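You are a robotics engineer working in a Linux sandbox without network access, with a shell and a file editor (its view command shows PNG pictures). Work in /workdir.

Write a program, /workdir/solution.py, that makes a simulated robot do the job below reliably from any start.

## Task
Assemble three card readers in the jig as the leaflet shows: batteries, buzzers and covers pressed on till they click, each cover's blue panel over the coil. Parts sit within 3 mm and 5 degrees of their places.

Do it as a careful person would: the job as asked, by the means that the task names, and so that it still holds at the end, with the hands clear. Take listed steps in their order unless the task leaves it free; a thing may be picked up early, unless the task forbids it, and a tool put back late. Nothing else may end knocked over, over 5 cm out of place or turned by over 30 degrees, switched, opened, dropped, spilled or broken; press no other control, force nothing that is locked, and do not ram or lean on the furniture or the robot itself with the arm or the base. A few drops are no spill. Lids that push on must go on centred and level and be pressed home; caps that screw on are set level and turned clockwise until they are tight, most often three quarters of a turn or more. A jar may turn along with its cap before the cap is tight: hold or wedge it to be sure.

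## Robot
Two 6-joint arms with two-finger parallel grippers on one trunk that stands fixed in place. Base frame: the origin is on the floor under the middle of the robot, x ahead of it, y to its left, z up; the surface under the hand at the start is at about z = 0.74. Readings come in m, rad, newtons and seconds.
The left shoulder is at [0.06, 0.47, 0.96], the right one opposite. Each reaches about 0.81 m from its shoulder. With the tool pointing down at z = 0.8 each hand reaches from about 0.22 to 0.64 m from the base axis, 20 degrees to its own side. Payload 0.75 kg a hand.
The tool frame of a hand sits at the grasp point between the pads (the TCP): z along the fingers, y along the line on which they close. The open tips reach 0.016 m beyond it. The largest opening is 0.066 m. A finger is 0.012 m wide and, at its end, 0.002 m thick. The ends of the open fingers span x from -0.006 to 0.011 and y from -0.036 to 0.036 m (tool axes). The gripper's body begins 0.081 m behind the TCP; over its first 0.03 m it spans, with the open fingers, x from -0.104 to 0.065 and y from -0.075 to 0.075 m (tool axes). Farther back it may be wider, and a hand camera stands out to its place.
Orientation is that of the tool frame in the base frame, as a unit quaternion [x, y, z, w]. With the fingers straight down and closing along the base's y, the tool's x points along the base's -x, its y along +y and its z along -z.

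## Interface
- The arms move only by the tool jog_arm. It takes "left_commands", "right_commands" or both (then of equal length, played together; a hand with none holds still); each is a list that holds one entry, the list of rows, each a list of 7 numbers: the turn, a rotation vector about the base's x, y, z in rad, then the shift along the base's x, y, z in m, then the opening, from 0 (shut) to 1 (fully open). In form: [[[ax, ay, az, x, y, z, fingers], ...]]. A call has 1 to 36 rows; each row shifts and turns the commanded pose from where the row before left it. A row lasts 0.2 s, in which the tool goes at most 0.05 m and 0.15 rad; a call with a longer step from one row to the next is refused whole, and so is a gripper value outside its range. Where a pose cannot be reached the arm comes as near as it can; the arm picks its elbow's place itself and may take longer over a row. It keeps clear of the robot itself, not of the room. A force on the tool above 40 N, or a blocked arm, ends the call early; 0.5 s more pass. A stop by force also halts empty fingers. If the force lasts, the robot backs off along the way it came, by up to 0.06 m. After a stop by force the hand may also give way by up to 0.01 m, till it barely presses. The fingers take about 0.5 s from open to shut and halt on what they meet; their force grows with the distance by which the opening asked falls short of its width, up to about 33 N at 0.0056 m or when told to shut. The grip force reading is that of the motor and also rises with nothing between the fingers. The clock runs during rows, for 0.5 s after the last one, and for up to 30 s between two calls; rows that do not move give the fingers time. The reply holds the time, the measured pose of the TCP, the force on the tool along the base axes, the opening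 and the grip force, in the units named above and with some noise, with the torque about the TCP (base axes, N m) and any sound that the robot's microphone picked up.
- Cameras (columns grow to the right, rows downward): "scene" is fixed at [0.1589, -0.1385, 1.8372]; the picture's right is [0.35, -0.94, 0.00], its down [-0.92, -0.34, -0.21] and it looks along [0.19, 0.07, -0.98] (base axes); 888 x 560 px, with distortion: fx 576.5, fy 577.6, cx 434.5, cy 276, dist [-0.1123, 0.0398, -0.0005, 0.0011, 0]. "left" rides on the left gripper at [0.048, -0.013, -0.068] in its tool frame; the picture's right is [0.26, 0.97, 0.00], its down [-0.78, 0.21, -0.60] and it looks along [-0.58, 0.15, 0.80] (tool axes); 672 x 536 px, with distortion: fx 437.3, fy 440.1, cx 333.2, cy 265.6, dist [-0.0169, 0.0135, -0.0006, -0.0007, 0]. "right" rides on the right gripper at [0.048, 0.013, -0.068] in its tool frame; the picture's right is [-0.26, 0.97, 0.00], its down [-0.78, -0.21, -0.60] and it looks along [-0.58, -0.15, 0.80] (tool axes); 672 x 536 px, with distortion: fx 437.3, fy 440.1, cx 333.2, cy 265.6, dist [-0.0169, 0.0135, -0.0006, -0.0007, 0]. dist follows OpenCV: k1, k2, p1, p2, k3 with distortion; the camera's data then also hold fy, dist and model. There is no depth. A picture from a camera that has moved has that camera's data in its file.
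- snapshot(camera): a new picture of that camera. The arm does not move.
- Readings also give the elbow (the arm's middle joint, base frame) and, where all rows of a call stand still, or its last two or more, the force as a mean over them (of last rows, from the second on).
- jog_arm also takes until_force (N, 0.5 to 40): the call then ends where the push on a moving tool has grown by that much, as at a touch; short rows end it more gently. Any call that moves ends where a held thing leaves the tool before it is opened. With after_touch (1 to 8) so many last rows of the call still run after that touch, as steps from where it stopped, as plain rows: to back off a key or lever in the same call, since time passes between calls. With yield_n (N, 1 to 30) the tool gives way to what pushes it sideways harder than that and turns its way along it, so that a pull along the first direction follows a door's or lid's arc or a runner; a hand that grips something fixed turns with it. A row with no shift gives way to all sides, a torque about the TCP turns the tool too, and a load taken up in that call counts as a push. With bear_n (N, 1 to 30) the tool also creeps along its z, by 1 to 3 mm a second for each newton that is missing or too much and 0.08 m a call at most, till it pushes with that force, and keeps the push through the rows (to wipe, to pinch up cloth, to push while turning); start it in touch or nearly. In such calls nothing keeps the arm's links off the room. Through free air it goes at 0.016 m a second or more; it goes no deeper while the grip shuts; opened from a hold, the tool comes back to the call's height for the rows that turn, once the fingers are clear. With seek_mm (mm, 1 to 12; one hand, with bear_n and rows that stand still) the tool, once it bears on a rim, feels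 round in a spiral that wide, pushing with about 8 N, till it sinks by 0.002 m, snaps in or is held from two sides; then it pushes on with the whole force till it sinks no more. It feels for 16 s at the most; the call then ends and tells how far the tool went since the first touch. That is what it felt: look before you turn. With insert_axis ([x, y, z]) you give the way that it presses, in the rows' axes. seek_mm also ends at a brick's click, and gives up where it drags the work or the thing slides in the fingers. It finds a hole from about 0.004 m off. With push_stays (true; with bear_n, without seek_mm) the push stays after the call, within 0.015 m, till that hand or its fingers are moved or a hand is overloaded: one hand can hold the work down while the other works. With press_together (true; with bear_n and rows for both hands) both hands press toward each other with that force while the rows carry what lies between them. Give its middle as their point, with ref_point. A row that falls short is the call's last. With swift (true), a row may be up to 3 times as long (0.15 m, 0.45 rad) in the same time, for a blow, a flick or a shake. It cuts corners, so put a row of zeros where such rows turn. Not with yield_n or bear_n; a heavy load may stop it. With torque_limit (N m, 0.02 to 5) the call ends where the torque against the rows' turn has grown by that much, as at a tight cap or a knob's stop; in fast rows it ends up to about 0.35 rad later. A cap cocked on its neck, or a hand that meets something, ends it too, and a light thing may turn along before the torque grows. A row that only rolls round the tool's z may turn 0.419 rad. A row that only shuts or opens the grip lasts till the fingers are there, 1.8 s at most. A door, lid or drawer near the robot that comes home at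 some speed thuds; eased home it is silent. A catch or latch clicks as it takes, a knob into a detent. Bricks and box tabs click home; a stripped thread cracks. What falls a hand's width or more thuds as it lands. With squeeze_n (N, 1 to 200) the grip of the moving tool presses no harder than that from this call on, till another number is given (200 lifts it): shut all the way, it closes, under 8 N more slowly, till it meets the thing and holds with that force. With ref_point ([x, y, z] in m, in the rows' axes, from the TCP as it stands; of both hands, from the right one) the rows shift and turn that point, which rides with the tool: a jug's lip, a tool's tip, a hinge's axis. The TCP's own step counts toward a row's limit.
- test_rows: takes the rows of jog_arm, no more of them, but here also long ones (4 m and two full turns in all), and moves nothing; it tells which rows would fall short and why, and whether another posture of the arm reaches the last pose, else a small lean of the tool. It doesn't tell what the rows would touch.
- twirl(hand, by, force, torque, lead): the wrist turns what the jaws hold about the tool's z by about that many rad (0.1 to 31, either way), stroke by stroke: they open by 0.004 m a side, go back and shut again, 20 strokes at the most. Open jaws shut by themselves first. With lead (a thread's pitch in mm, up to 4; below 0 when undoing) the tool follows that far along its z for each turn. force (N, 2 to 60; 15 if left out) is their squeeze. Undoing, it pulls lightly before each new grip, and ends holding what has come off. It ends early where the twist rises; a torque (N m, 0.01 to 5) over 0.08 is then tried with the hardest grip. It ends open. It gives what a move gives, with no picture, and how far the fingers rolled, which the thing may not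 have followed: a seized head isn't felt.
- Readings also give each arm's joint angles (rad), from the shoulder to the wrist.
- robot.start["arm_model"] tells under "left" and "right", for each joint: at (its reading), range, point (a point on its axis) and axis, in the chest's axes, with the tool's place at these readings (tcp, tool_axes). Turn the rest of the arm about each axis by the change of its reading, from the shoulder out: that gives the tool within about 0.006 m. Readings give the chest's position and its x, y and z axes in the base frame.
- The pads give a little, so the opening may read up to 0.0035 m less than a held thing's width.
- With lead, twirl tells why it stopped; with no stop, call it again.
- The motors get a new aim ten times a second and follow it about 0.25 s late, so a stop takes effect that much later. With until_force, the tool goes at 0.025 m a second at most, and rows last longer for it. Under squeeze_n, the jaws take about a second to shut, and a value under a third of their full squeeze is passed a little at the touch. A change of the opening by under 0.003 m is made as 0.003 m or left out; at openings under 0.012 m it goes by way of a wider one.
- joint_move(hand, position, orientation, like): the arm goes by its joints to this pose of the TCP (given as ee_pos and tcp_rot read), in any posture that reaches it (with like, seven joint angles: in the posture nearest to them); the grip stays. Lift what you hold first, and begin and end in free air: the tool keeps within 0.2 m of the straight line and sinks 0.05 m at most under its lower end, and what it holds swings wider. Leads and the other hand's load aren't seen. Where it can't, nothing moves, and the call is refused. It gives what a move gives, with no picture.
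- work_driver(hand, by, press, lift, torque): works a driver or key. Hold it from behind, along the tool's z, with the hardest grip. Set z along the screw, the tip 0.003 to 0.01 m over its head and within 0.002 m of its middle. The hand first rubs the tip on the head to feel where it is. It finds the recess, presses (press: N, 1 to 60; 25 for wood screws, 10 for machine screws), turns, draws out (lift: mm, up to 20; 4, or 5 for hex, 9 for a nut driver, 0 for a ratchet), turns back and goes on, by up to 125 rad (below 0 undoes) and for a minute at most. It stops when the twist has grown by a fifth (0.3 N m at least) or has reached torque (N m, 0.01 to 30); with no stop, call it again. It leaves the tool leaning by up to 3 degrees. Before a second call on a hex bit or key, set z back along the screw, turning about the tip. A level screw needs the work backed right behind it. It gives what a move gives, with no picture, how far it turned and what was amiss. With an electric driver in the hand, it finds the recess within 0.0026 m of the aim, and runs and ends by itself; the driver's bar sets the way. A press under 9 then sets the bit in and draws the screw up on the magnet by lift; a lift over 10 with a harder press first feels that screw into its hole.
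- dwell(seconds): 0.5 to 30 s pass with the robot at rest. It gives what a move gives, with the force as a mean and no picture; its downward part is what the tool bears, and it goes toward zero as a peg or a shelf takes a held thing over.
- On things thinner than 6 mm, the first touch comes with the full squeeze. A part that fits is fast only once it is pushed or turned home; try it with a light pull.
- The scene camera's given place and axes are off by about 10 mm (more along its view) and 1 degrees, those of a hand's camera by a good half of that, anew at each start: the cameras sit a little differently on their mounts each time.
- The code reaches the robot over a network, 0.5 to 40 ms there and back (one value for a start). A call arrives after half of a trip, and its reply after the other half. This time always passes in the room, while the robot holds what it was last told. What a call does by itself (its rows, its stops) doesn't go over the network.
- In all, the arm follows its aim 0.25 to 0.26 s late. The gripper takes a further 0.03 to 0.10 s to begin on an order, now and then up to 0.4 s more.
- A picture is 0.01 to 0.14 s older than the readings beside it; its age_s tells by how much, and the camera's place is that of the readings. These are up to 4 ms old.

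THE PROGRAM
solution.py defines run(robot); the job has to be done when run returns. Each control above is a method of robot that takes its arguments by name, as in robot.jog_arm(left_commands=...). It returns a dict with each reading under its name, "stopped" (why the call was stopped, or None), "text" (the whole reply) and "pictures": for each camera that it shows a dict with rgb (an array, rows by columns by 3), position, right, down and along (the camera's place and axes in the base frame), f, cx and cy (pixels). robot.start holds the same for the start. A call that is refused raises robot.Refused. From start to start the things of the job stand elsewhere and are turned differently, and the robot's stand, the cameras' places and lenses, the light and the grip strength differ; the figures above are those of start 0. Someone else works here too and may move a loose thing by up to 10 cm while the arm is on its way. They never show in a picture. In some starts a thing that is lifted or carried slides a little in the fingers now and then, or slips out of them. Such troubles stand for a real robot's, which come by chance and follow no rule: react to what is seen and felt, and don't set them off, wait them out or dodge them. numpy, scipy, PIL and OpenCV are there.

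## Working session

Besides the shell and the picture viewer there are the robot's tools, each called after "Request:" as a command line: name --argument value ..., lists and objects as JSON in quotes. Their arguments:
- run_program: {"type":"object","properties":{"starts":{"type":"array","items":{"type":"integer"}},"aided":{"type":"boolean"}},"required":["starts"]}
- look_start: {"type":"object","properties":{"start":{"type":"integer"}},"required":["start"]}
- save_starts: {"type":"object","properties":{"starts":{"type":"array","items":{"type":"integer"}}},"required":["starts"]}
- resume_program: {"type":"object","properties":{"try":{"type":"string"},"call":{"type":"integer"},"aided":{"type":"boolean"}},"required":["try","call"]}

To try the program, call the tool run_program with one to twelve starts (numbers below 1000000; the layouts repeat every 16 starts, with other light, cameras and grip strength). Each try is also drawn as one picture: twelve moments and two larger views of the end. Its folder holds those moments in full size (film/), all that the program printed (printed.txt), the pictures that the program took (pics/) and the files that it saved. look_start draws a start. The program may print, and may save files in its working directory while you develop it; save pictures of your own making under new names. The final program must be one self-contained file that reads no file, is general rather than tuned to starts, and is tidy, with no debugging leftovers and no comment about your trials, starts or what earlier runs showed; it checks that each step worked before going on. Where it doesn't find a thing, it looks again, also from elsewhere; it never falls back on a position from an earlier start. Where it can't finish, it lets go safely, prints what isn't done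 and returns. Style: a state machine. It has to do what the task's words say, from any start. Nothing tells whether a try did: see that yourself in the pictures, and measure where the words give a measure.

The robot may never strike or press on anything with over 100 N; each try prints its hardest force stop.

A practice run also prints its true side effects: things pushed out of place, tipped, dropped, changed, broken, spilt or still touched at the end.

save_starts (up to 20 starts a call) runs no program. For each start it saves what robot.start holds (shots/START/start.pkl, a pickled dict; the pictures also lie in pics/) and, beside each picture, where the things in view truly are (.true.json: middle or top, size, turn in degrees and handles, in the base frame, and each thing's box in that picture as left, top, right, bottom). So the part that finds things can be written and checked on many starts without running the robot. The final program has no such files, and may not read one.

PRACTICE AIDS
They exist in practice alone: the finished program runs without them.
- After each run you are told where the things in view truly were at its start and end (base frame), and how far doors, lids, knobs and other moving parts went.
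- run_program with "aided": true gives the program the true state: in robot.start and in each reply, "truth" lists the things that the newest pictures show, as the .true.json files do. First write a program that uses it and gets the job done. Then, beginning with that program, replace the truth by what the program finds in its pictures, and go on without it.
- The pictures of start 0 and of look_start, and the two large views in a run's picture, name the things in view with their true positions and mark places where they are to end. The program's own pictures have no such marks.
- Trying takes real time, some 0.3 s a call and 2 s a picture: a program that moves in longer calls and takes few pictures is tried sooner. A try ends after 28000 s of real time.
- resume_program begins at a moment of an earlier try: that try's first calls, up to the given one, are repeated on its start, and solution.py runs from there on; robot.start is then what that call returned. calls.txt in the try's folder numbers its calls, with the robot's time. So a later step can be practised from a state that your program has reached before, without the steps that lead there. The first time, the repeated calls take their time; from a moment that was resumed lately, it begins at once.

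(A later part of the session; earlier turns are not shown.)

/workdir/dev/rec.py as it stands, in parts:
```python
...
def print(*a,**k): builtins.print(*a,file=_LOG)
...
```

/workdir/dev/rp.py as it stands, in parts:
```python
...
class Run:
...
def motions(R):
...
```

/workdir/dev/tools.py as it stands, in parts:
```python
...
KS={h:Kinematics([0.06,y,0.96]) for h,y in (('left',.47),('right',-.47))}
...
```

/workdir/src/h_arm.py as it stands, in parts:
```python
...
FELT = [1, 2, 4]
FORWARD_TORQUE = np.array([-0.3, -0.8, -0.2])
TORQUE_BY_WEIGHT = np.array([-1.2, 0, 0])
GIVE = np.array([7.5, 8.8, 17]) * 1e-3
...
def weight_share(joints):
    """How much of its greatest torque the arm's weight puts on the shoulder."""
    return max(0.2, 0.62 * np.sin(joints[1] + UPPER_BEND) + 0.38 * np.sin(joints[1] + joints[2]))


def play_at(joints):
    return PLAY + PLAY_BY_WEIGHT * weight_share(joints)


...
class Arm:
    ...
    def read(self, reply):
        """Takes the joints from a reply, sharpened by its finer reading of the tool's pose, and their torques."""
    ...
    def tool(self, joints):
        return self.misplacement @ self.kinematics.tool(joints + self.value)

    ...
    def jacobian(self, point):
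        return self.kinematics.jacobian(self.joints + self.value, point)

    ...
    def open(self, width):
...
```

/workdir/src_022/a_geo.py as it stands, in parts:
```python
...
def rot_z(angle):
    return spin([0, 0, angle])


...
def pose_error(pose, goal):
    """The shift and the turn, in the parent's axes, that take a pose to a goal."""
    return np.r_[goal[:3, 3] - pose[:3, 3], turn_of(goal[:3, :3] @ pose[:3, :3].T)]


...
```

```bash
cd /workdir && cat dev/rec.py && cat dev/rp.py && cat pl pf && cat dev/t5.py && cat src/e_kin.py
```

```text
# ======== dev recorder (not part of the final file)
import pickle, io, time, traceback, builtins
_G=globals()
_LOG=io.StringIO()
def print(*a,**k): builtins.print(*a,file=_LOG)
np.set_printoptions(precision=1,suppress=True,linewidth=220,floatmode='fixed')
def mmdeg(e): return np.asarray(e)*([1e3]*3+[1/DEG]*3)
class _P(pickle.Pickler):
    def persistent_id(s,o):
        if isinstance(o,type) and _G.get(o.__name__) is o and o.__name__ not in ('Rotation',): return ('cls',o.__name__)
        if isinstance(o,Shape):
            for k,v in SHAPES.items():
                if v is o: return ('shape',k)
        if isinstance(o,Rec): return ('robot',0)
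        if isinstance(o,Planner): return ('planner',0)
        if isinstance(o,np.ndarray) and o.ndim==3 and o.shape[2]==2 and o.size>20000: return ('cells',0)
        if isinstance(o,tuple) and len(o)==2 and isinstance(o[0],np.ndarray) and o[0].dtype==bool: return ('planner',0)
        if isinstance(o,np.ndarray) and o.ndim==2 and o.size>20000 and o.dtype==float and o.shape[0]!=o.shape[1]: return ('unseen',0)
def _dump(o):
    b=io.BytesIO(); _P(b).dump(o); return b.getvalue()
class Rec:
    def __init__(s,r): s._r=r; s.start=r.start; s._log=[]; s._n=0; s._t=0; s._job=None; s._truth=None; s._state=''
    def __getattr__(s,name):
        f=getattr(s._r,name)
        if name=='Refused' or not callable(f): return f
        def call(**k):
            dump=_dump(s._job) if name=='snapshot' else None
            rep=f(**k); s._n+=1; s._t=rep.get('t',s._t); s._truth=rep.get('truth',s._truth)
            r={a:b for a,b in rep.items() if a not in('pictures','arm_model')}
            r['pictures']={c:{a:b for a,b in p.items() if a!='rgb'} for c,p in (rep.get('pictures') or {}).items()}
            s._log.append(dict(n=s._n,kind=name,args=k,reply=r,dump=dump,state=s._state))
            odd=[l for l in rep['text'].splitlines() if not l.startswith(('t:','left_','right_','chest','truth','taken')) and 'joints allow' not in l and not l.startswith('stops so far')]
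            if odd or rep.get('stopped'): print('    #%d'%s._n,rep.get('stopped'),odd)
            return rep
        return call
_R=[None]
def _wrap(cls,name,after=None,before=None):
    f=getattr(cls,name)
    def g(self,*a,**k):
        c=before(self,*a,**k) if before else None
        r=f(self,*a,**k)
        if after: after(self,r,c,*a,**k)
        return r
    g.__name__=name; setattr(cls,name,g)
def _nm(t): return '%s(%.0f,%.0f)'%(t.kind[:4],*(t.pose[:2,3]*1e3))
def _st(name):
    def b(self):
        R=_R[0]; R._state=name; m=self.move; x=''
        if name=='approach': x='%s %s pitch %.0f -> %s cost %.1f'%(m.arm.name,_nm(m.part),np.degrees(np.arcsin(-m.grasp.held[2,0])),('nest %d'%m.seat.nest) if m.seat else 'spot %s'%(m.spot[:2,3]*1e3),m.cost)+(' turn %.0f rest %.0f'%(tilt_of(m.turn)/DEG,tilt_of(m.rest)/DEG) if tilt_of(m.turn)+tilt_of(m.rest)>0.1 else '')
        if name!='choose': print('[#%d %.0fs cpu%.0f] %s %s'%(R._n,R._t,time.process_time(),name.upper(),x),flush=True)
    _wrap(Job,name,before=b)
for _n in STATES_DEV:
    if hasattr(Job,_n): _st(_n)
_wrap(Arm,'lower',before=lambda s,*a,**k:_R[0]._n,after=lambda s,r,c,g,p,*a,**k:print('    lower %d h%.1f'%(_R[0]._n-c,r*1e3),mmdeg(s.error(g,p))))
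_wrap(Arm,'line',after=lambda s,r,c,*a,**k:print('    line',mmdeg(s.error(a[-1],TIP))))
def _lean(s,r,c,j,p,f):
    seat=_R[0]._job.move.seat
    if not seat: return print('    drag',carry(s.pose,p)*1e3,np.array(_R[0]._log[-1]['reply'][s.name+'_force']))
    print('    lean %.0f'%abs(f[2]),(carry(inv(seat.pose)@s.pose,p)*1e3-(0 if s.held else np.array(PRESS_POINTS[seat.kind]))),np.array(_R[0]._log[-1]['reply'][s.name+'_force']),'b%.0f'%s.borne,f[:2]@seat.pose[:2,:2])
_wrap(Arm,'lean',after=_lean)
_wrap(Seat,'takes',after=lambda s,r,c,p:print('    offset',mmdeg(six_of(inv(s.like(p))@p))))
_wrap(Arm,'open',after=lambda s,r,c,w:print('    open %.1f -> %.1f'%(w*1e3,s.width*1e3)) if w==0 or abs(w-s.width)>0.001 else None)
def _acc(s,r,c,t,fit):
    s.__dict__.setdefault('_notes',[]).append('%s q%.2f s%.0f'%(t.kind[:4],fit.quality,fit.surprise))
    if isinstance(t.parent,Arm): print('    held #%d q%.2f n%d s%.0f'%(_R[0]._n,fit.quality,fit.count,fit.surprise),mmdeg(six_of(inv(c)@t.value)))
_wrap(Sight,'accept',before=lambda s,t,f:t.value.copy(),after=_acc)
_wrap(Sight,'measure',after=lambda s,r,c,t,*a,**k:None if r else print('    unseen #%d'%_R[0]._n,_nm(t)))
_wrap(Sight,'review',after=lambda s,r,c,*a,**k:print('    look #%d %s:'%(_R[0]._n,s.arm.name[0]),', '.join(s.__dict__.get('_notes',[]))))
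_wrap(Sight,'examine',before=lambda s,*a:len(s.world.things),after=lambda s,r,c,*a:print('    new',_nm(s.world.things[c]),s._notes[-1],'z%.0f t%.0f'%(1e3*(s.world.things[c].pose[2,3]-TABLE_Z),tilt_of(s.world.things[c].pose)/DEG),'FALLEN' if a[2] is FALLEN else '') if len(s.world.things)>c else None)
_wrap(Sight,'check_top',before=lambda s,t:t.pose[:3,2].copy(),after=lambda s,r,c,t:print('    FLIPPED',_nm(t),'t%.0f'%(tilt_of(t.pose)/DEG)) if c@t.pose[:3,2]<0 else None)
_wrap(World,'forget',before=lambda s,t:print('    forget',_nm(t)))
def run(robot):
    R=_R[0]=Rec(robot)
    try:
        if RESUME:
            import base64,zlib
            cells=np.dstack(np.meshgrid(*(np.arange(a,b,MAP_CELL) for a,b in zip(AREA_LOW,AREA_HIGH))))
            class U(pickle.Unpickler):
                def persistent_load(s,p):
                    k,v=p
                    return {'cls':lambda:_G[v],'shape':lambda:SHAPES[v],'robot':lambda:R,'planner':lambda:None,'cells':lambda:cells,'unseen':lambda:np.full(cells.shape[:2],0.1)}[k]()
            j=R._job=U(io.BytesIO(zlib.decompress(base64.b64decode(RESUME[0])))).load(); R._n=RESUME[1]
            if '_upgrade' in _G: _upgrade(j)
            j.planner=Planner(j.world); j.take_bearings=getattr(j,RESUME[2])
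        else: R._job=Job(R)
        R._job.run()
    except BaseException:
        print(traceback.format_exc())
    print('END t=%.0f calls=%d cpu=%.0f'%(R._t,R._n,time.process_time()))
    text=_LOG.getvalue(); open('log.txt','w').write(text)
    builtins.print('\n'.join([l[:110] for l in text.splitlines() if l[0] not in ' ['][-8:]))
    pickle.dump(dict(log=R._log,start={k:v for k,v in robot.start.items()},end=_dump(R._job)),open('log.pkl','wb'))
exec(open('/workdir/dev/tools.py').read())
import io
_G=globals()
def mmdeg(e): return np.asarray(e)*([1e3]*3+[1/DEG]*3)
_CELLS=np.dstack(np.meshgrid(*(np.arange(a,b,MAP_CELL) for a,b in zip(AREA_LOW,AREA_HIGH))))
class _U(pickle.Unpickler):
    def persistent_load(s,p):
        k,v=p
        return {'cls':lambda:_G[v],'shape':lambda:SHAPES[v],'robot':lambda:None,'planner':lambda:None,'cells':lambda:_CELLS,'unseen':lambda:np.ones(_CELLS.shape[:2])}[k]()
class Run:
    def __init__(s,name):
        s.dir=glob.glob(f'/workdir/runs/{name}')[0]; d=pickle.load(open(s.dir+'/log.pkl','rb')); s.log=d['log']; s.start=d['start']; s.end=d['end']
        s.by={e['n']:e for e in s.log}; s.snaps=[e['n'] for e in s.log if e['kind']=='snapshot']
        s.files=sorted([f for f in glob.glob(s.dir+'/pics/*.png') if int(os.path.basename(f).split('_')[0])>0],key=lambda f:int(os.path.basename(f).split('_')[0]))[-len(s.snaps):]
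    def job(s,n):
        j=_U(io.BytesIO(s.by[n]['dump'] if n else s.end)).load(); j.world.__dict__.setdefault('lost',[]); j.world.__dict__.setdefault('oriented',True)
        for t in j.world.things: t.__dict__.setdefault('fallen',False)
        return j
    def pic(s,n):
        e=s.by[n]; h=e['args']['camera']; p=dict(e['reply']['pictures'][h]); p['rgb']=cv2.imread(s.files[s.snaps.index(n)])[:,:,::-1].copy(); return h,p
    def sight(s,n):
        j=s.job(n); h,p=s.pic(n); w=j.world; arm=w.arms[h=='right']; S=Sight(w,arm,p); S.job=j; return S
def overlay(S,things=None,f=1,poses=None,crop=None,flip=False):
    items=[]
    for k,th in enumerate(things or S.world.things):
        if S.shows(th):
            P=S.in_camera(th.pose) if poses is None else poses[k]
            o=Outline(S.view,[(th.shape,P)]+S.scene(th),0); px=S.view.pixels(carry(P,o.points))
            if len(px)==0: continue
            fo,no,w=o.match(S.view,P,3); ok=(np.abs(((fo-px)*no).sum(1))<1.2)&(w>0.1)
            items+=[(px[ok],(0,255,0)),(px[~ok],(0,0,255))]
    return draw(S.view,items,f,crop,flip)
def truth_at(R,n):
    for k in range(n,0,-1):
        t=R.by[k]['reply'].get('truth')
        if t: return t
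    return R.start.get('truth',[])
def errs(j,T):
    out=[]
    for th in j.world.things:
        tt=[t for t in T if KIND.get(t['name'])==th.kind]
        if not tt or isinstance(th.parent,Arm): continue
        d=[norm(np.array(t['centre'][:2])-th.pose[:2,3]) for t in tt]; t=tt[np.argmin(d)]
        if min(d)>0.03: continue
        sd=np.sqrt(np.diag(th.belief.doubt(th.links(frame(th.pose[:3,3])))))
        out.append('%s %+.0f,%+.0f,%+.1f (%.1f,%.1f)'%(th.kind[:4],*(th.pose[:2,3]-t['centre'][:2])*1e3,(th.pose[2,3]-t['foot_top_z'][0])*1e3,sd[0]*1e3,sd[1]*1e3))
    return out
def readq(r,h):
    K=KS[h]; joints=np.array(r[f'{h}_joint angles'])[JOINT_SLOTS]*JOINT_SIGNS[h]; told=toolpose(r,h); w=np.repeat([6.0,0.5],3)
    J=K.jacobian(joints)*w[:,None]; e=pose_error(K.tool(joints),told)*w
    return joints+np.linalg.solve(J.T@J+np.eye(6),J.T@e)
def motions(R):
    cmd={}; last={}; out=[]
    for e in R.log:
        a=e['args']
        if e['kind']=='joint_move':
            h=a['hand']; cmd[h]=frame(a['position'],Rotation.from_quat(a['orientation']).as_matrix()); last[h]=(KS[h].solve(cmd[h]),readq(e['reply'],h))
        elif e['kind']=='jog_arm':
            h='left' if 'left_commands' in a else 'right'; rows=np.array(a[h+'_commands'][0]); path=[]
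            if h not in cmd: continue
            for r in rows: cmd[h]=frame(cmd[h][:3,3]+r[3:6],spin(r[:3])@cmd[h][:3,:3]); path.append(KS[h].solve(cmd[h]))
            q=readq(e['reply'],h); out.append(dict(n=e['n'],h=h,state=e['state'],rows=len(rows),path=np.array(path),aim=path[-1],q=q,aim0=last[h][0],q0=last[h][1],t=e['reply']['t'],grip=rows[-1,6])); last[h]=(path[-1],q)
    return out
#!/bin/bash
# pl RUN : printed log without noise
f=$(ls -d /workdir/runs/$1)/log.txt; [ -f $f ] || f=$(dirname $f)/printed.txt
sed -E "s/,? ?'stops so far[^']*'//" $f | grep -v -E '^    #[0-9]+ None \[\]' | sed -E 's/ +/ /g; s/\[ /[/g; s/ cpu[0-9]+//'
#!/bin/bash
# pf RUN pattern [n] : log from the last line matching the pattern, without motion lines
./pl $1 | grep -v -E '^ (line|lower|lean|open)' | awk -v p="$2" '$0~p{n=NR} {a[NR]=$0} END{for(i=n-2;i<=NR;i++)print a[i]}' | head -${3:-40} | cut -c1-170
exec(open('/workdir/dev/rp.py').read())
# truth of one kind at some calls
for a in sys.argv[2:]:
    r,n=a.split(':'); R=Run(r); print(a,[(list(np.round(np.array(t['centre'])*1e3).astype(int).tolist()),t.get('yaw'),t.get('tilt',0)) for t in truth_at(R,int(n)) if KIND.get(t['name'])==sys.argv[1]])


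# -------------------------------------------------------------- kinematics

UPPER_ARM = np.array([0.0596, 0.0, 0.3])
FOREARM, HAND_LENGTH = 0.3, 0.1997
UPPER_LENGTH, UPPER_BEND = norm(UPPER_ARM), np.arctan2(UPPER_ARM[0], UPPER_ARM[2])
JOINT_SLOTS = [0, 1, 3, 4, 5, 6]
JOINT_SIGNS = {'left': np.array([-1, 1, 1, -1, 1, -1]), 'right': np.ones(6)}
JOINT_LOW = np.array([-3.0, -1.75, 0.44, -2.9, 0.3, -2.98])
JOINT_HIGH = np.array([3.0, 1.195, 2.7, 2.9, 2.13, 2.98])
AIM_LOW = np.array([-3.04, -1.79, 0.28, -2.94, 0.15, -3.04])
AIM_HIGH = np.array([3.04, 1.218, 2.76, 2.96, 2.19, 3.04])


class Kinematics:
    """One arm: waist, shoulder, elbow and a spherical wrist."""

    def __init__(self, shoulder):
        self.shoulder = np.array(shoulder, float)

    def links(self, joints):
        """The tool's pose, and a point on and the direction of each joint's axis."""
        waist = rot_z(joints[0])
        upper, fore = waist @ rot_y(joints[1]), waist @ rot_y(joints[1] + joints[2])
        hand = fore @ rot_z(joints[3]) @ rot_y(joints[4])
        elbow = self.shoulder + upper @ UPPER_ARM
        wrist = elbow + FOREARM * fore[:, 2]
        tool = frame(wrist + HAND_LENGTH * hand[:, 2], hand @ rot_z(joints[5]))
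        points = np.array([self.shoulder, self.shoulder, elbow, wrist, wrist, wrist])
        return tool, points, np.array([UP, waist[:, 1], waist[:, 1], fore[:, 2], hand[:, 1], hand[:, 2]])

    def tool(self, joints):
        return self.links(joints)[0]

    def jacobian(self, joints, point=None):
        """Velocity of a point that rides with the tool, and the tool's spin, per joint; base axes."""
        tool, points, axes = self.links(joints)
        return np.vstack([np.cross(axes, (tool[:3, 3] if point is None else point) - points).T, axes.T])

    def solve(self, poses):
        """The joints for one pose of the tool or many, elbow up; out of reach, the elbow is straight."""
        reach = poses[..., :3, 3] - HAND_LENGTH * poses[..., :3, 2] - self.shoulder
        waist = np.arctan2(reach[..., 1], reach[..., 0])
        cosine = (norm(reach) ** 2 - UPPER_LENGTH ** 2 - FOREARM ** 2) / (2 * UPPER_LENGTH * FOREARM)
        bend = np.arccos(np.clip(cosine, -1, 1))
        lean = np.arctan2(norm(reach[..., :2]), reach[..., 2])
        lean = lean - np.arctan2(FOREARM * np.sin(bend), UPPER_LENGTH + FOREARM * np.cos(bend))
        around, down = waist[..., None], (lean + bend)[..., None]
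        outward = np.cos(around) * poses[..., 0, :3] + np.sin(around) * poses[..., 1, :3]
        y = np.cos(around) * poses[..., 1, :3] - np.sin(around) * poses[..., 0, :3]
        x = np.cos(down) * outward - np.sin(down) * poses[..., 2, :3]
        z = np.sin(down) * outward + np.cos(down) * poses[..., 2, :3]
        return np.stack([waist, lean - UPPER_BEND, bend + UPPER_BEND, np.arctan2(y[..., 2], x[..., 2]),
                         np.arccos(np.clip(z[..., 2], -1, 1)), np.arctan2(z[..., 1], -z[..., 0])], -1)


def hand_down(yaw=0.0, pitch=0.0, roll=0.0):
    """Fingers down and the camera toward -x; leaned so that they point toward +x by `pitch`, then rolled and turned."""
    return rot_z(yaw) @ rot_x(roll) @ rot_y(np.pi - pitch)
```

```bash
cd /workdir && ./pl 024_start144 | awk '/INSERT/{c++} c>=4 && c<=5' | head -120 | cut -c1-150
```

```text
[#208 274s] INSERT 
 look #209 l: jig q0.79 s0, chas q0.53 s6, chas q0.73 s1
 line [-0.5 -0.9 -1.9 0.1 0.2 -0.1]
 lower 3 h0.7 [-0.8 0.6 -0.7 0.3 0.5 -0.2]
 look #215 l: jig q0.77 s0, chas q0.61 s1, chas q0.72 s0
 lower 6 h-0.3 [-3.6 3.7 0.3 0.8 0.8 -0.2]
 line [1.8 -1.4 4.9 -0.1 -0.2 -0.1]
 lower 4 h-0.7 [-0.1 1.2 0.7 0.4 0.4 -0.2]
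 lower 9 h7.2 [-3.7 4.7 -7.2 0.9 1.1 0.2]
 look #237 l: jig q0.76 s1, chas q0.55 s6, chas q0.72 s0
 line [0.6 -1.7 1.5 -0.3 -0.2 -0.1]
 look #239 l: jig q0.76 s0, chas q0.61 s0, chas q0.79 s1
 line [-1.6 0.3 -7.6 0.4 0.3 0.0]
 lower 2 h-0.2 [0.4 -1.1 0.2 0.0 0.1 -0.1]
 look #244 l: jig q0.78 s0, chas q0.64 s1, chas q0.71 s0
 line [1.8 -0.7 2.3 0.0 -0.0 -0.0]
 lower 1 h0.6 [0.6 0.6 -0.6 0.3 0.2 0.1]
 lower 16 h5.7 [-8.1 8.5 -5.6 1.7 2.0 -0.1]
 look #264 l: jig q0.75 s0, chas q0.56 s1, chas q0.76 s1
 line [1.3 -1.2 0.8 -0.1 -0.3 -0.3]
 look #266 l: jig q0.76 s0, chas q0.56 s9, chas q0.75 s1
 line [1.6 -0.2 3.5 0.1 0.0 0.2]
 lower 6 h-0.2 [-0.9 0.4 0.2 0.6 0.4 -0.1]
 look #275 l: jig q0.77 s0, chas q0.60 s3, chas q0.69 s0
 lower 3 h-1.3 [-0.0 2.2 1.3 0.6 0.5 0.1]
 line [2.3 -1.1 4.1 -0.3 -0.1 0.3]
 lower 4 h-0.2 [-0.8 1.5 0.2 0.5 0.3 0.0]
 line [0.7 -0.6 0.9 -0.1 -0.1 0.0]
 lower 5 h-1.3 [-1.4 2.4 1.3 0.4 0.3 -0.2]
 line [0.8 -0.1 -0.3 0.1 0.1 -0.1]
 lower 4 h0.2 [-1.9 1.9 -0.2 0.5 0.4 -0.2]
 line [0.2 -0.2 0.2 0.3 0.2 -0.2]
 lower 4 h0.3 [-0.9 1.2 -0.3 0.5 0.3 -0.3]
 lower 8 h7.0 [-4.1 5.1 -6.9 0.8 0.8 0.0]
 look #309 l: jig q0.77 s0, chas q0.61 s3, chas q0.71 s0
 line [-0.3 0.7 -2.4 0.2 0.2 -0.2]
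[#311 358s] INSPECT 
 look #312 l: chas q0.58 s3, boar q0.96 s3, jig q0.81 s1, chas q0.77 s1
 offset [5.1 4.9 5.9 -0.8 -1.4 -0.4]
inspect: the board of reader 1 does not sit in its place
[#312 358s] RECOVER 
 look #314 l: jig q0.80 s0, chas q0.65 s2, chas q0.74 s0, boar q0.96 s0, boar q0.73 s1, batt q0.97 s1
[#314 360s] APPROACH left boar(540,38) pitch 25 -> nest 0 cost 0.8
 look #316 l: leaf q1.00 s2, jig q0.69 s4, boar q0.80 s1
[#316 368s] GRIP 
 lower 6 h-1.8 [1.1 -0.5 1.8 1.1 0.8 -0.0]
 line [0.4 -1.0 2.8 -0.0 -0.2 -0.1]
 lower 1 h-2.3 [0.8 -1.4 2.3 -0.2 -0.2 -0.1]
 lower 3 h-0.6 [1.8 -1.4 0.6 -0.4 -0.5 -0.3]
 open 0.0 -> 40.8
 line [1.0 -0.4 1.2 -0.3 -0.4 -0.2]
 held #332 q0.74 n565 s1 [-0.0 0.2 -0.1 0.1 0.9 -1.0]
 look #332 l: boar q0.74 s1, leaf q0.95 s0, jig q0.90 s2
[#332 382s] BRING 
[#333 383s] INSERT 
 look #334 l: leaf q1.00 s1, jig q0.90 s1
 line [0.9 -1.9 3.8 -0.4 -0.2 -0.2]
 lower 1 h-0.8 [0.8 -2.1 0.8 -0.5 -0.3 -0.2]
 unseen #338 leaf(679,-16)
 look #338 l: jig q0.93 s0
 line [1.5 -1.3 4.1 -0.2 -0.4 -0.4]
 lower 1 h-0.4 [1.0 -1.0 0.4 -0.2 -0.4 -0.3]
 line [0.9 -0.6 3.1 -0.1 -0.3 -0.2]
 lower 1 h-2.3 [1.0 -1.0 2.3 -0.3 -0.5 -0.2]
 line [0.8 -0.5 3.6 -0.2 -0.4 -0.3]
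 lower 1 h-0.9 [1.1 -0.5 0.9 -0.2 -0.4 -0.2]
 lower 8 h0.9 [0.7 -0.6 -0.8 -0.1 -0.3 -0.3]
 line [0.6 -0.5 1.8 -0.1 -0.3 0.0]
[#354 402s] INSPECT 
 look #355 l: chas q0.71 s3, boar q0.88 s0, leaf q1.00 s1, jig q0.72 s2
 offset [0.4 0.1 0.3 -1.0 -0.8 0.1]
[#355 402s] APPROACH left boar(369,117) pitch 0 -> spot [310.0 10.0] cost 6.0
 look #357 l: boar q0.90 s1, boar q0.78 s3
[#357 407s] GRIP 
 line [0.7 -0.9 1.8 -0.1 -0.2 -0.0]
 lower 1 h-0.6 [1.4 -1.6 0.6 -0.4 -0.5 -0.0]
 line [0.3 -0.1 0.2 -0.1 -0.2 -0.2]
 lower 1 h0.5 [0.2 -0.3 -0.5 -0.1 -0.1 -0.1]
 lower 5 h-1.0 [0.8 -1.2 1.0 -0.2 -0.3 -0.1]
 open 0.0 -> 40.9
 line [-0.1 -0.0 0.6 -0.0 -0.1 0.0]
 held #371 q0.68 n570 s8 [-0.2 -0.4 0.6 0.0 3.1 -0.1]
 look #371 l: boar q0.68 s8, boar q0.76 s2
[#371 419s] BRING 
[#372 422s] SET_DOWN 
 look #373 l: batt q0.89 s1
 line [0.5 -0.3 1.7 -0.1 -0.0 -0.0]
 lower 1 h-0.4 [0.9 -0.8 0.4 -0.3 -0.1 0.0]
 lower 4 h4.4 [0.3 0.5 -4.4 -0.1 0.0 -0.0]
 line [-1.8 -0.7 0.7 -0.2 0.2 0.0]
 look #382 l: boar q0.89 s0, batt q0.94 s1, buzz q0.91 s1
[#382 430s] APPROACH right boar(310,9) pitch -5 -> nest 2 cost 0.0
 look #385 r: boar q0.91 s1
[#385 440s] GRIP 
 line [2.4 -0.8 0.8 0.3 -0.0 -0.0]
 lower 2 h-0.4 [0.2 0.2 0.4 0.3 -0.1 -0.1]
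 lower 1 h-1.4 [0.8 1.2 1.4 0.6 -0.1 -0.0]
 lower 3 h0.5 [0.3 2.5 -0.5 0.7 -0.1 -0.1]
 open 0.0 -> 40.8
 line [-0.1 -0.8 -1.1 0.1 -0.1 -0.2]
 held #397 q0.62 n657 s0 [0.0 0.0 0.0 -0.4 0.1 -0.1]
 look #397 r: boar q0.62 s0
[#397 450s] BRING 
```

```bash
cd /workdir && ./pl 024_start138 | grep -n -E '^\[' | head -80 | cut -c1-120 | tail -50
```

```text
143:[#186 240s] SEARCH 
145:[#188 244s] SEARCH 
148:[#190 249s] SEARCH 
150:[#193 257s] SEARCH 
152:[#195 261s] SEARCH 
154:[#197 265s] APPROACH left boar(315,249) pitch 0 -> nest 0 cost 0.0
156:[#199 269s] GRIP 
166:[#215 282s] BRING 
167:[#216 286s] INSERT 
186:[#240 312s] INSPECT 
189:[#241 312s] APPROACH left boar(315,171) pitch 20 -> nest 1 cost 0.7
191:[#243 315s] GRIP 
200:[#259 328s] BRING 
201:[#260 332s] INSERT 
256:[#324 397s] RECOVER 
260:[#329 402s] APPROACH left boar(316,325) pitch -10 -> spot [310.0 -80.0] cost 6.1
262:[#331 410s] GRIP 
272:[#348 425s] BRING 
273:[#349 430s] SET_DOWN 
281:[#359 438s] APPROACH right boar(310,-79) pitch 5 -> nest 2 cost 0.0
283:[#362 446s] GRIP 
292:[#377 459s] BRING 
293:[#378 463s] INSERT 
301:[#393 474s] INSPECT 
304:[#394 474s] SEARCH 
306:[#396 478s] SEARCH 
308:[#398 482s] SEARCH 
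310:[#400 489s] SEARCH 
312:[#402 492s] SEARCH 
314:[#404 498s] SEARCH 
316:[#406 503s] SEARCH 
318:[#409 509s] SEARCH 
320:[#411 512s] SEARCH 
323:[#413 516s] SEARCH 
325:[#415 521s] SEARCH 
327:[#417 527s] SEARCH 
329:[#420 532s] SEARCH 
331:[#422 534s] SEARCH 
333:[#424 539s] SEARCH 
335:[#426 543s] SEARCH 
337:[#428 548s] SEARCH 
339:[#431 552s] SEARCH 
341:[#433 555s] SEARCH 
345:[#435 559s] SEARCH 
347:[#437 564s] SEARCH 
349:[#439 570s] SEARCH 
351:[#441 574s] SEARCH 
353:[#443 579s] SEARCH 
355:[#446 588s] FINISH 
356:[#447 595s] REPORT 
```

```bash
cd /workdir && cat > dev/m1.py <<'EOF'
exec(open('/workdir/dev/rp.py').read())
np.set_printoptions(precision=1,suppress=True,linewidth=220,floatmode='fixed')
R=Run(sys.argv[1]); a,b=int(sys.argv[2]),int(sys.argv[3])
for m in motions(R):
    if a<=m['n']<=b:
        h=m['h']; K=KS[h]; r=R.by[m['n']]['reply']
        rates=K.jacobian(m['q']); force=r[h+'_force']
        torque=r[h+'_torque']-np.linalg.lstsq(rates[3:,3:].T,rates[:3,3:].T@force,0.05)[0]
        tq=(rates.T@np.r_[force,torque])[FELT]-FORWARD_TORQUE-TORQUE_BY_WEIGHT*weight_share(m['q'])
        d=pose_error(K.tool(m['q0']),K.tool(m['q']))[:3]; out=rot_z(m['q'][0])
        print(m['n'],'r%d'%m['rows'],'da',1e3*(m['aim']-m['aim0']),'dq',1e3*(m['q']-m['q0']),'q-a',1e3*(m['q']-m['aim']),'tq',1e3*GIVE*tq,'d',1e3*d@out)
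        last=m
print(np.round(last['q'],2).tolist(), 1e3*play_at(last['q']))
EOF
export OMP_NUM_THREADS=1 OPENBLAS_NUM_THREADS=1; python3 dev/m1.py 024_start144 209 263 | sed -E 's/ +/ /g; s/\[ /[/g'
```

```text
210 r3 da [2.9 -15.4 31.2 4.3 -49.4 -7.1] dq [5.2 26.7 -7.4 -1.9 -29.7 2.3] q-a [0.9 32.4 14.3 -0.4 -4.5 -1.7] tq [33.1 11.7 6.9] d [3.2 2.6 -13.6]
211 r1 da [-5.9 13.8 -4.2 1.7 -7.9 -8.4] dq [-5.0 -0.7 0.6 1.7 -1.9 -7.5] q-a [1.7 17.9 19.1 -0.4 1.5 -0.8] tq [12.0 12.1 7.4] d [0.6 -2.9 0.4]
212 r1 da [7.7 2.8 -2.2 -1.4 -2.5 7.5] dq [2.4 -0.6 -0.8 0.1 -5.8 1.9] q-a [-3.6 14.5 20.5 1.0 -1.8 -6.4] tq [7.9 11.3 4.6] d [1.3 1.4 0.8]
213 r1 da [-4.2 -9.6 22.4 1.6 -11.4 -7.5] dq [0.9 2.3 16.6 1.3 -15.4 -3.9] q-a [1.5 26.4 14.7 0.7 -5.8 -2.9] tq [24.8 8.0 6.4] d [-1.1 0.6 -6.4]
214 r2 da [0.0 0.0 0.0 0.0 0.0 0.0] dq [-0.0 -0.4 1.0 0.0 -0.8 0.4] q-a [1.5 26.0 15.6 0.7 -6.6 -2.5] tq [21.0 6.5 6.9] d [0.0 -0.0 -0.0]
216 r1 da [1.2 9.2 -9.9 -0.3 0.4 1.4] dq [-0.0 -0.7 1.2 0.2 -0.6 -0.4] q-a [0.2 16.1 26.8 1.2 -7.6 -4.4] tq [16.6 8.9 6.5] d [-0.0 0.0 0.1]
217 r1 da [3.0 4.4 -3.8 -0.5 -1.4 2.8] dq [0.0 -0.2 0.4 -0.0 -3.3 -0.1] q-a [-2.8 11.5 30.9 1.7 -9.6 -7.3] tq [13.1 8.5 4.8] d [0.6 -0.0 0.1]
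218 r1 da [-3.6 1.6 0.1 0.8 -0.8 -4.0] dq [0.2 -0.5 -0.8 0.0 -0.8 0.4] q-a [1.0 9.4 30.1 1.0 -9.7 -2.8] tq [6.1 10.8 0.4] d [0.4 0.1 0.6]
219 r1 da [0.0 12.2 -7.7 0.3 -4.4 -1.1] dq [-0.1 1.0 -2.9 0.4 -1.1 -1.2] q-a [0.8 -1.9 34.8 1.0 -6.4 -2.8] tq [1.6 10.0 6.8] d [0.7 -0.0 0.4]
220 r1 da [-0.6 6.0 -5.2 0.2 -0.6 -0.8] dq [-0.4 4.4 -1.7 -0.2 -0.6 -1.8] q-a [1.0 -3.4 38.4 0.7 -6.4 -3.9] tq [-3.5 6.9 6.0] d [-0.2 -0.3 -2.2]
221 r1 da [4.2 4.0 -4.6 -0.8 -0.4 4.3] dq [0.3 14.2 -20.7 0.0 0.3 -0.2] q-a [-2.8 6.8 22.3 1.5 -5.7 -8.4] tq [0.1 8.0 0.1] d [2.3 0.2 -2.1]
222 r6 da [-2.6 -40.5 36.0 1.7 11.6 -1.0] dq [-0.3 -20.9 41.4 -1.9 3.0 2.0] q-a [-0.6 26.4 27.6 -2.1 -14.3 -5.4] tq [27.8 7.6 6.8] d [-6.6 -0.5 -0.7]
223 r1 da [3.0 15.0 -11.6 -0.3 -4.1 2.1] dq [1.6 -2.1 -9.0 0.3 -1.4 0.1] q-a [-2.0 9.2 30.2 -1.5 -11.6 -7.4] tq [8.9 11.9 0.8] d [2.6 1.0 4.3]
224 r1 da [-5.9 3.6 1.2 1.4 -3.1 -7.2] dq [-2.0 1.2 -1.4 1.8 -5.0 -7.0] q-a [1.9 6.8 27.5 -1.1 -13.4 -7.3] tq [13.4 6.0 5.6] d [1.2 -1.0 -0.0]
225 r1 da [-0.0 -6.2 15.8 0.7 -9.2 -2.6] dq [-0.9 0.4 3.9 0.1 -5.5 0.0] q-a [1.0 13.5 15.6 -1.7 -9.6 -4.7] tq [12.5 3.7 6.6] d [0.2 -0.6 -1.4]
226 r1 da [5.3 -3.6 10.4 -0.4 -8.0 3.5] dq [0.6 0.5 13.9 -0.0 -8.7 -0.0] q-a [-3.6 17.5 19.1 -1.3 -10.2 -8.2] tq [16.6 4.3 7.2] d [-1.6 0.3 -4.6]
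227 r1 da [1.8 -2.6 8.6 0.1 -6.2 0.2] dq [3.7 -0.4 5.4 0.2 -3.4 0.1] q-a [-1.7 19.8 15.8 -1.3 -7.4 -8.4] tq [16.9 7.3 5.7] d [-0.7 2.3 -1.4]
228 r1 da [-7.7 8.1 -6.2 1.5 0.0 -8.2] dq [-2.5 0.2 -0.4 1.6 -1.5 -4.2] q-a [3.4 11.9 21.6 -1.2 -9.0 -4.3] tq [9.5 10.3 4.6] d [0.5 -1.3 0.1]
229 r1 da [-0.6 5.8 -4.8 0.2 -0.8 -0.8] dq [-1.1 -0.1 -0.1 0.1 0.0 -0.2] q-a [2.9 6.0 26.3 -1.2 -8.2 -3.7] tq [2.3 7.5 4.9] d [0.1 -0.7 0.1]
230 r1 da [-0.6 6.4 -4.5 0.2 -1.7 -1.1] dq [-0.8 -0.1 0.0 0.9 -6.1 -4.8] q-a [2.7 -0.5 30.8 -0.6 -12.6 -7.4] tq [0.2 2.7 7.0] d [1.3 -0.4 0.3]
231 r1 da [5.4 3.5 -3.6 -0.9 -1.2 5.4] dq [-0.1 -0.1 0.5 -0.0 -2.2 -0.0] q-a [-2.8 -4.1 34.9 0.3 -13.5 -12.8] tq [-2.4 5.4 4.6] d [0.3 -0.1 -0.0]
232 r1 da [1.8 4.4 -5.4 -0.4 0.5 2.1] dq [0.3 0.4 0.1 0.1 -4.0 2.0] q-a [-4.3 -8.0 40.4 0.8 -18.1 -13.0] tq [-4.8 2.3 6.8] d [0.7 0.2 -0.2]
233 r1 da [1.8 4.4 -5.5 -0.4 0.6 2.1] dq [-0.0 16.5 -31.9 0.1 13.9 10.4] q-a [-6.1 4.0 14.0 1.2 -4.8 -4.7] tq [-12.4 -0.7 1.8] d [1.9 0.2 -0.3]
234 r1 da [0.0 2.4 1.9 0.3 -4.2 -1.1] dq [0.1 0.3 -0.4 -0.2 -1.7 1.6] q-a [-6.0 2.0 11.8 0.8 -2.3 -2.0] tq [-18.0 -8.0 7.0] d [0.4 0.0 -0.1]
235 r1 da [0.0 -3.6 -2.9 -0.5 6.3 1.7] dq [0.1 -0.7 1.7 0.2 -2.1 -1.7] q-a [-5.9 4.8 16.5 1.5 -10.7 -5.4] tq [-11.2 -3.5 -0.1] d [0.1 0.1 -0.0]
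236 r2 da [0.0 0.0 0.0 0.0 0.0 0.0] dq [0.0 0.6 -1.4 0.3 0.6 0.1] q-a [-5.9 5.4 15.1 1.8 -10.1 -5.3] tq [-10.9 -3.1 0.5] d [0.1 0.1 0.1]
238 r5 da [-5.5 -51.7 -10.7 -2.0 19.1 3.3] dq [0.7 -17.2 -1.3 -0.3 23.8 4.8] q-a [0.3 40.0 24.5 3.5 -5.4 -3.9] tq [32.9 18.3 0.1] d [-1.6 0.8 10.5]
240 r3 da [-2.1 9.7 -3.1 9.3 28.9 -1.3] dq [-0.6 -0.5 -27.0 2.1 39.2 7.1] q-a [1.8 29.8 0.6 -3.7 4.9 4.6] tq [12.6 10.1 0.5] d [-1.6 0.5 8.2]
241 r1 da [-1.9 -8.8 25.9 1.5 -16.0 -6.5] dq [-1.7 2.2 25.4 1.9 -18.2 -8.0] q-a [2.0 40.9 0.1 -3.3 2.7 3.1] tq [30.6 9.3 6.2] d [-2.3 -1.0 -9.1]
242 r1 da [0.7 14.4 -12.0 0.0 -2.5 0.0] dq [0.1 -1.1 11.4 2.0 -10.2 -3.8] q-a [1.5 25.3 23.4 -1.3 -4.9 -0.7] tq [21.2 12.4 5.6] d [-0.4 0.3 -2.6]
243 r2 da [0.0 0.0 0.0 0.0 0.0 0.0] dq [-0.4 -0.3 -0.1 1.0 -0.0 -0.1] q-a [1.1 25.0 23.3 -0.4 -4.9 -0.8] tq [25.7 15.2 5.1] d [0.1 -0.0 0.3]
245 r4 da [1.9 -7.7 -1.2 -2.1 7.0 4.3] dq [-0.6 -4.3 11.2 -3.2 -7.1 -0.3] q-a [-1.4 28.4 35.8 -1.5 -18.9 -5.5] tq [32.1 8.8 6.8] d [-0.5 -1.0 -1.0]
246 r1 da [3.0 14.1 -11.4 -0.4 -3.4 2.3] dq [0.3 -0.3 5.1 -0.0 -11.7 0.0] q-a [-4.1 14.0 52.3 -1.1 -27.3 -7.7] tq [27.2 10.5 5.4] d [1.2 0.0 -1.1]
247 r1 da [1.2 9.7 -9.4 -0.2 -0.6 1.1] dq [1.9 -1.3 -9.2 -0.1 0.4 -0.1] q-a [-3.4 2.9 52.5 -1.0 -26.2 -9.0] tq [13.0 14.0 0.2] d [2.2 1.2 3.9]
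248 r1 da [-4.7 2.7 1.3 1.1 -2.6 -5.8] dq [-0.2 0.5 -4.8 0.5 -0.1 -1.5] q-a [1.1 0.6 46.4 -1.7 -23.7 -4.7] tq [2.3 9.2 0.1] d [1.0 -0.0 1.3]
249 r1 da [-0.6 7.0 -2.3 0.4 -4.4 -1.8] dq [-0.9 3.9 -5.5 0.0 -0.4 -1.4] q-a [0.8 -2.5 43.3 -2.1 -19.7 -4.3] tq [-0.6 8.2 1.7] d [0.8 -0.6 -0.6]
250 r1 da [4.2 4.7 -2.7 -0.6 -3.0 3.6] dq [-0.4 1.3 -1.2 1.6 0.4 -0.1] q-a [-3.8 -6.0 44.8 0.1 -16.3 -8.0] tq [6.7 12.0 6.4] d [0.0 0.0 -0.4]
251 r1 da [-4.1 8.3 -4.9 1.0 -2.2 -5.0] dq [0.1 10.0 -2.2 0.3 -4.4 -1.5] q-a [0.4 -4.3 47.5 -0.6 -18.5 -4.5] tq [-0.5 9.4 6.5] d [-0.3 0.0 -5.4]
252 r1 da [3.0 4.3 -5.2 -0.6 0.1 3.2] dq [-0.0 1.7 -3.2 -0.2 -0.1 0.0] q-a [-2.6 -6.9 49.5 -0.2 -18.7 -7.7] tq [-2.8 7.6 5.3] d [0.5 -0.1 -0.0]
253 r1 da [1.8 4.7 -6.0 -0.4 0.8 2.2] dq [0.2 10.3 -16.5 0.1 1.3 1.5] q-a [-4.2 -1.3 39.0 0.3 -18.2 -8.4] tq [-0.7 6.8 2.7] d [1.8 0.2 -1.1]
254 r1 da [-4.7 3.2 0.3 1.1 -2.1 -5.7] dq [0.1 1.5 -1.7 -0.0 -3.4 -1.7] q-a [0.6 -3.0 37.0 -0.8 -19.5 -4.5] tq [3.5 3.0 7.1] d [0.8 0.0 -0.2]
255 r1 da [0.6 5.6 -6.2 -0.2 0.4 0.8] dq [-0.4 4.2 -1.4 -0.2 -0.3 -0.1] q-a [-0.4 -4.3 41.8 -0.9 -20.2 -5.4] tq [-2.3 6.6 0.4] d [-0.3 -0.3 -2.2]
256 r1 da [4.1 4.3 -5.2 -0.8 -0.2 4.4] dq [0.4 4.5 -8.2 0.2 1.1 2.2] q-a [-4.1 -4.1 38.8 0.1 -18.9 -7.6] tq [-4.5 5.4 0.7] d [0.9 0.3 -0.1]
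257 r1 da [-2.4 3.3 1.8 0.8 -4.3 -3.7] dq [-0.2 1.1 -1.6 -0.1 -0.2 0.0] q-a [-2.0 -6.3 35.3 -0.8 -14.8 -3.8] tq [-15.3 -0.9 5.6] d [0.2 -0.1 -0.1]
258 r1 da [-2.4 2.9 0.9 0.7 -3.1 -3.4] dq [-0.1 1.3 -2.4 0.2 -3.2 -1.7] q-a [0.3 -7.9 32.0 -1.3 -15.0 -2.2] tq [-4.9 -0.0 6.1] d [0.9 -0.0 0.1]
259 r1 da [4.1 4.4 -5.4 -0.8 -0.1 4.4] dq [0.0 1.5 -2.0 1.4 -5.2 -0.1] q-a [-3.8 -10.7 35.5 1.0 -20.1 -6.7] tq [-18.4 -10.6 6.5] d [1.2 0.2 -0.1]
260 r1 da [0.0 2.3 2.0 0.3 -4.2 -1.2] dq [-0.4 6.5 -8.4 1.7 -0.0 -0.5] q-a [-4.2 -6.6 25.1 2.3 -16.0 -6.0] tq [-20.5 -10.0 5.0] d [0.8 0.1 -1.2]
261 r1 da [-4.7 3.1 -1.2 1.0 -0.6 -5.2] dq [-0.7 0.5 0.0 3.3 -2.4 -6.8] q-a [-0.2 -9.2 26.3 4.6 -17.8 -7.6] tq [-23.3 -15.2 5.6] d [0.4 0.1 -0.1]
262 r1 da [0.0 -4.9 -4.2 -0.7 8.7 2.5] dq [-0.2 -0.4 0.8 0.4 0.1 -0.1] q-a [-0.4 -4.7 31.3 5.7 -26.4 -10.2] tq [-17.2 -9.1 -1.4] d [-0.1 -0.1 -0.0]
263 r2 da [0.0 0.0 0.0 0.0 0.0 0.0] dq [-0.1 -0.1 -0.4 0.2 1.6 0.0] q-a [-0.5 -4.7 31.0 6.0 -24.9 -10.1] tq [-15.9 -8.7 -1.0] d [-0.2 -0.0 0.1]
[-0.83, 1.2, 0.49, 0.27, 1.27, 2.28] [4.5 37.1 15.0 4.5 6.5 3.5]
```

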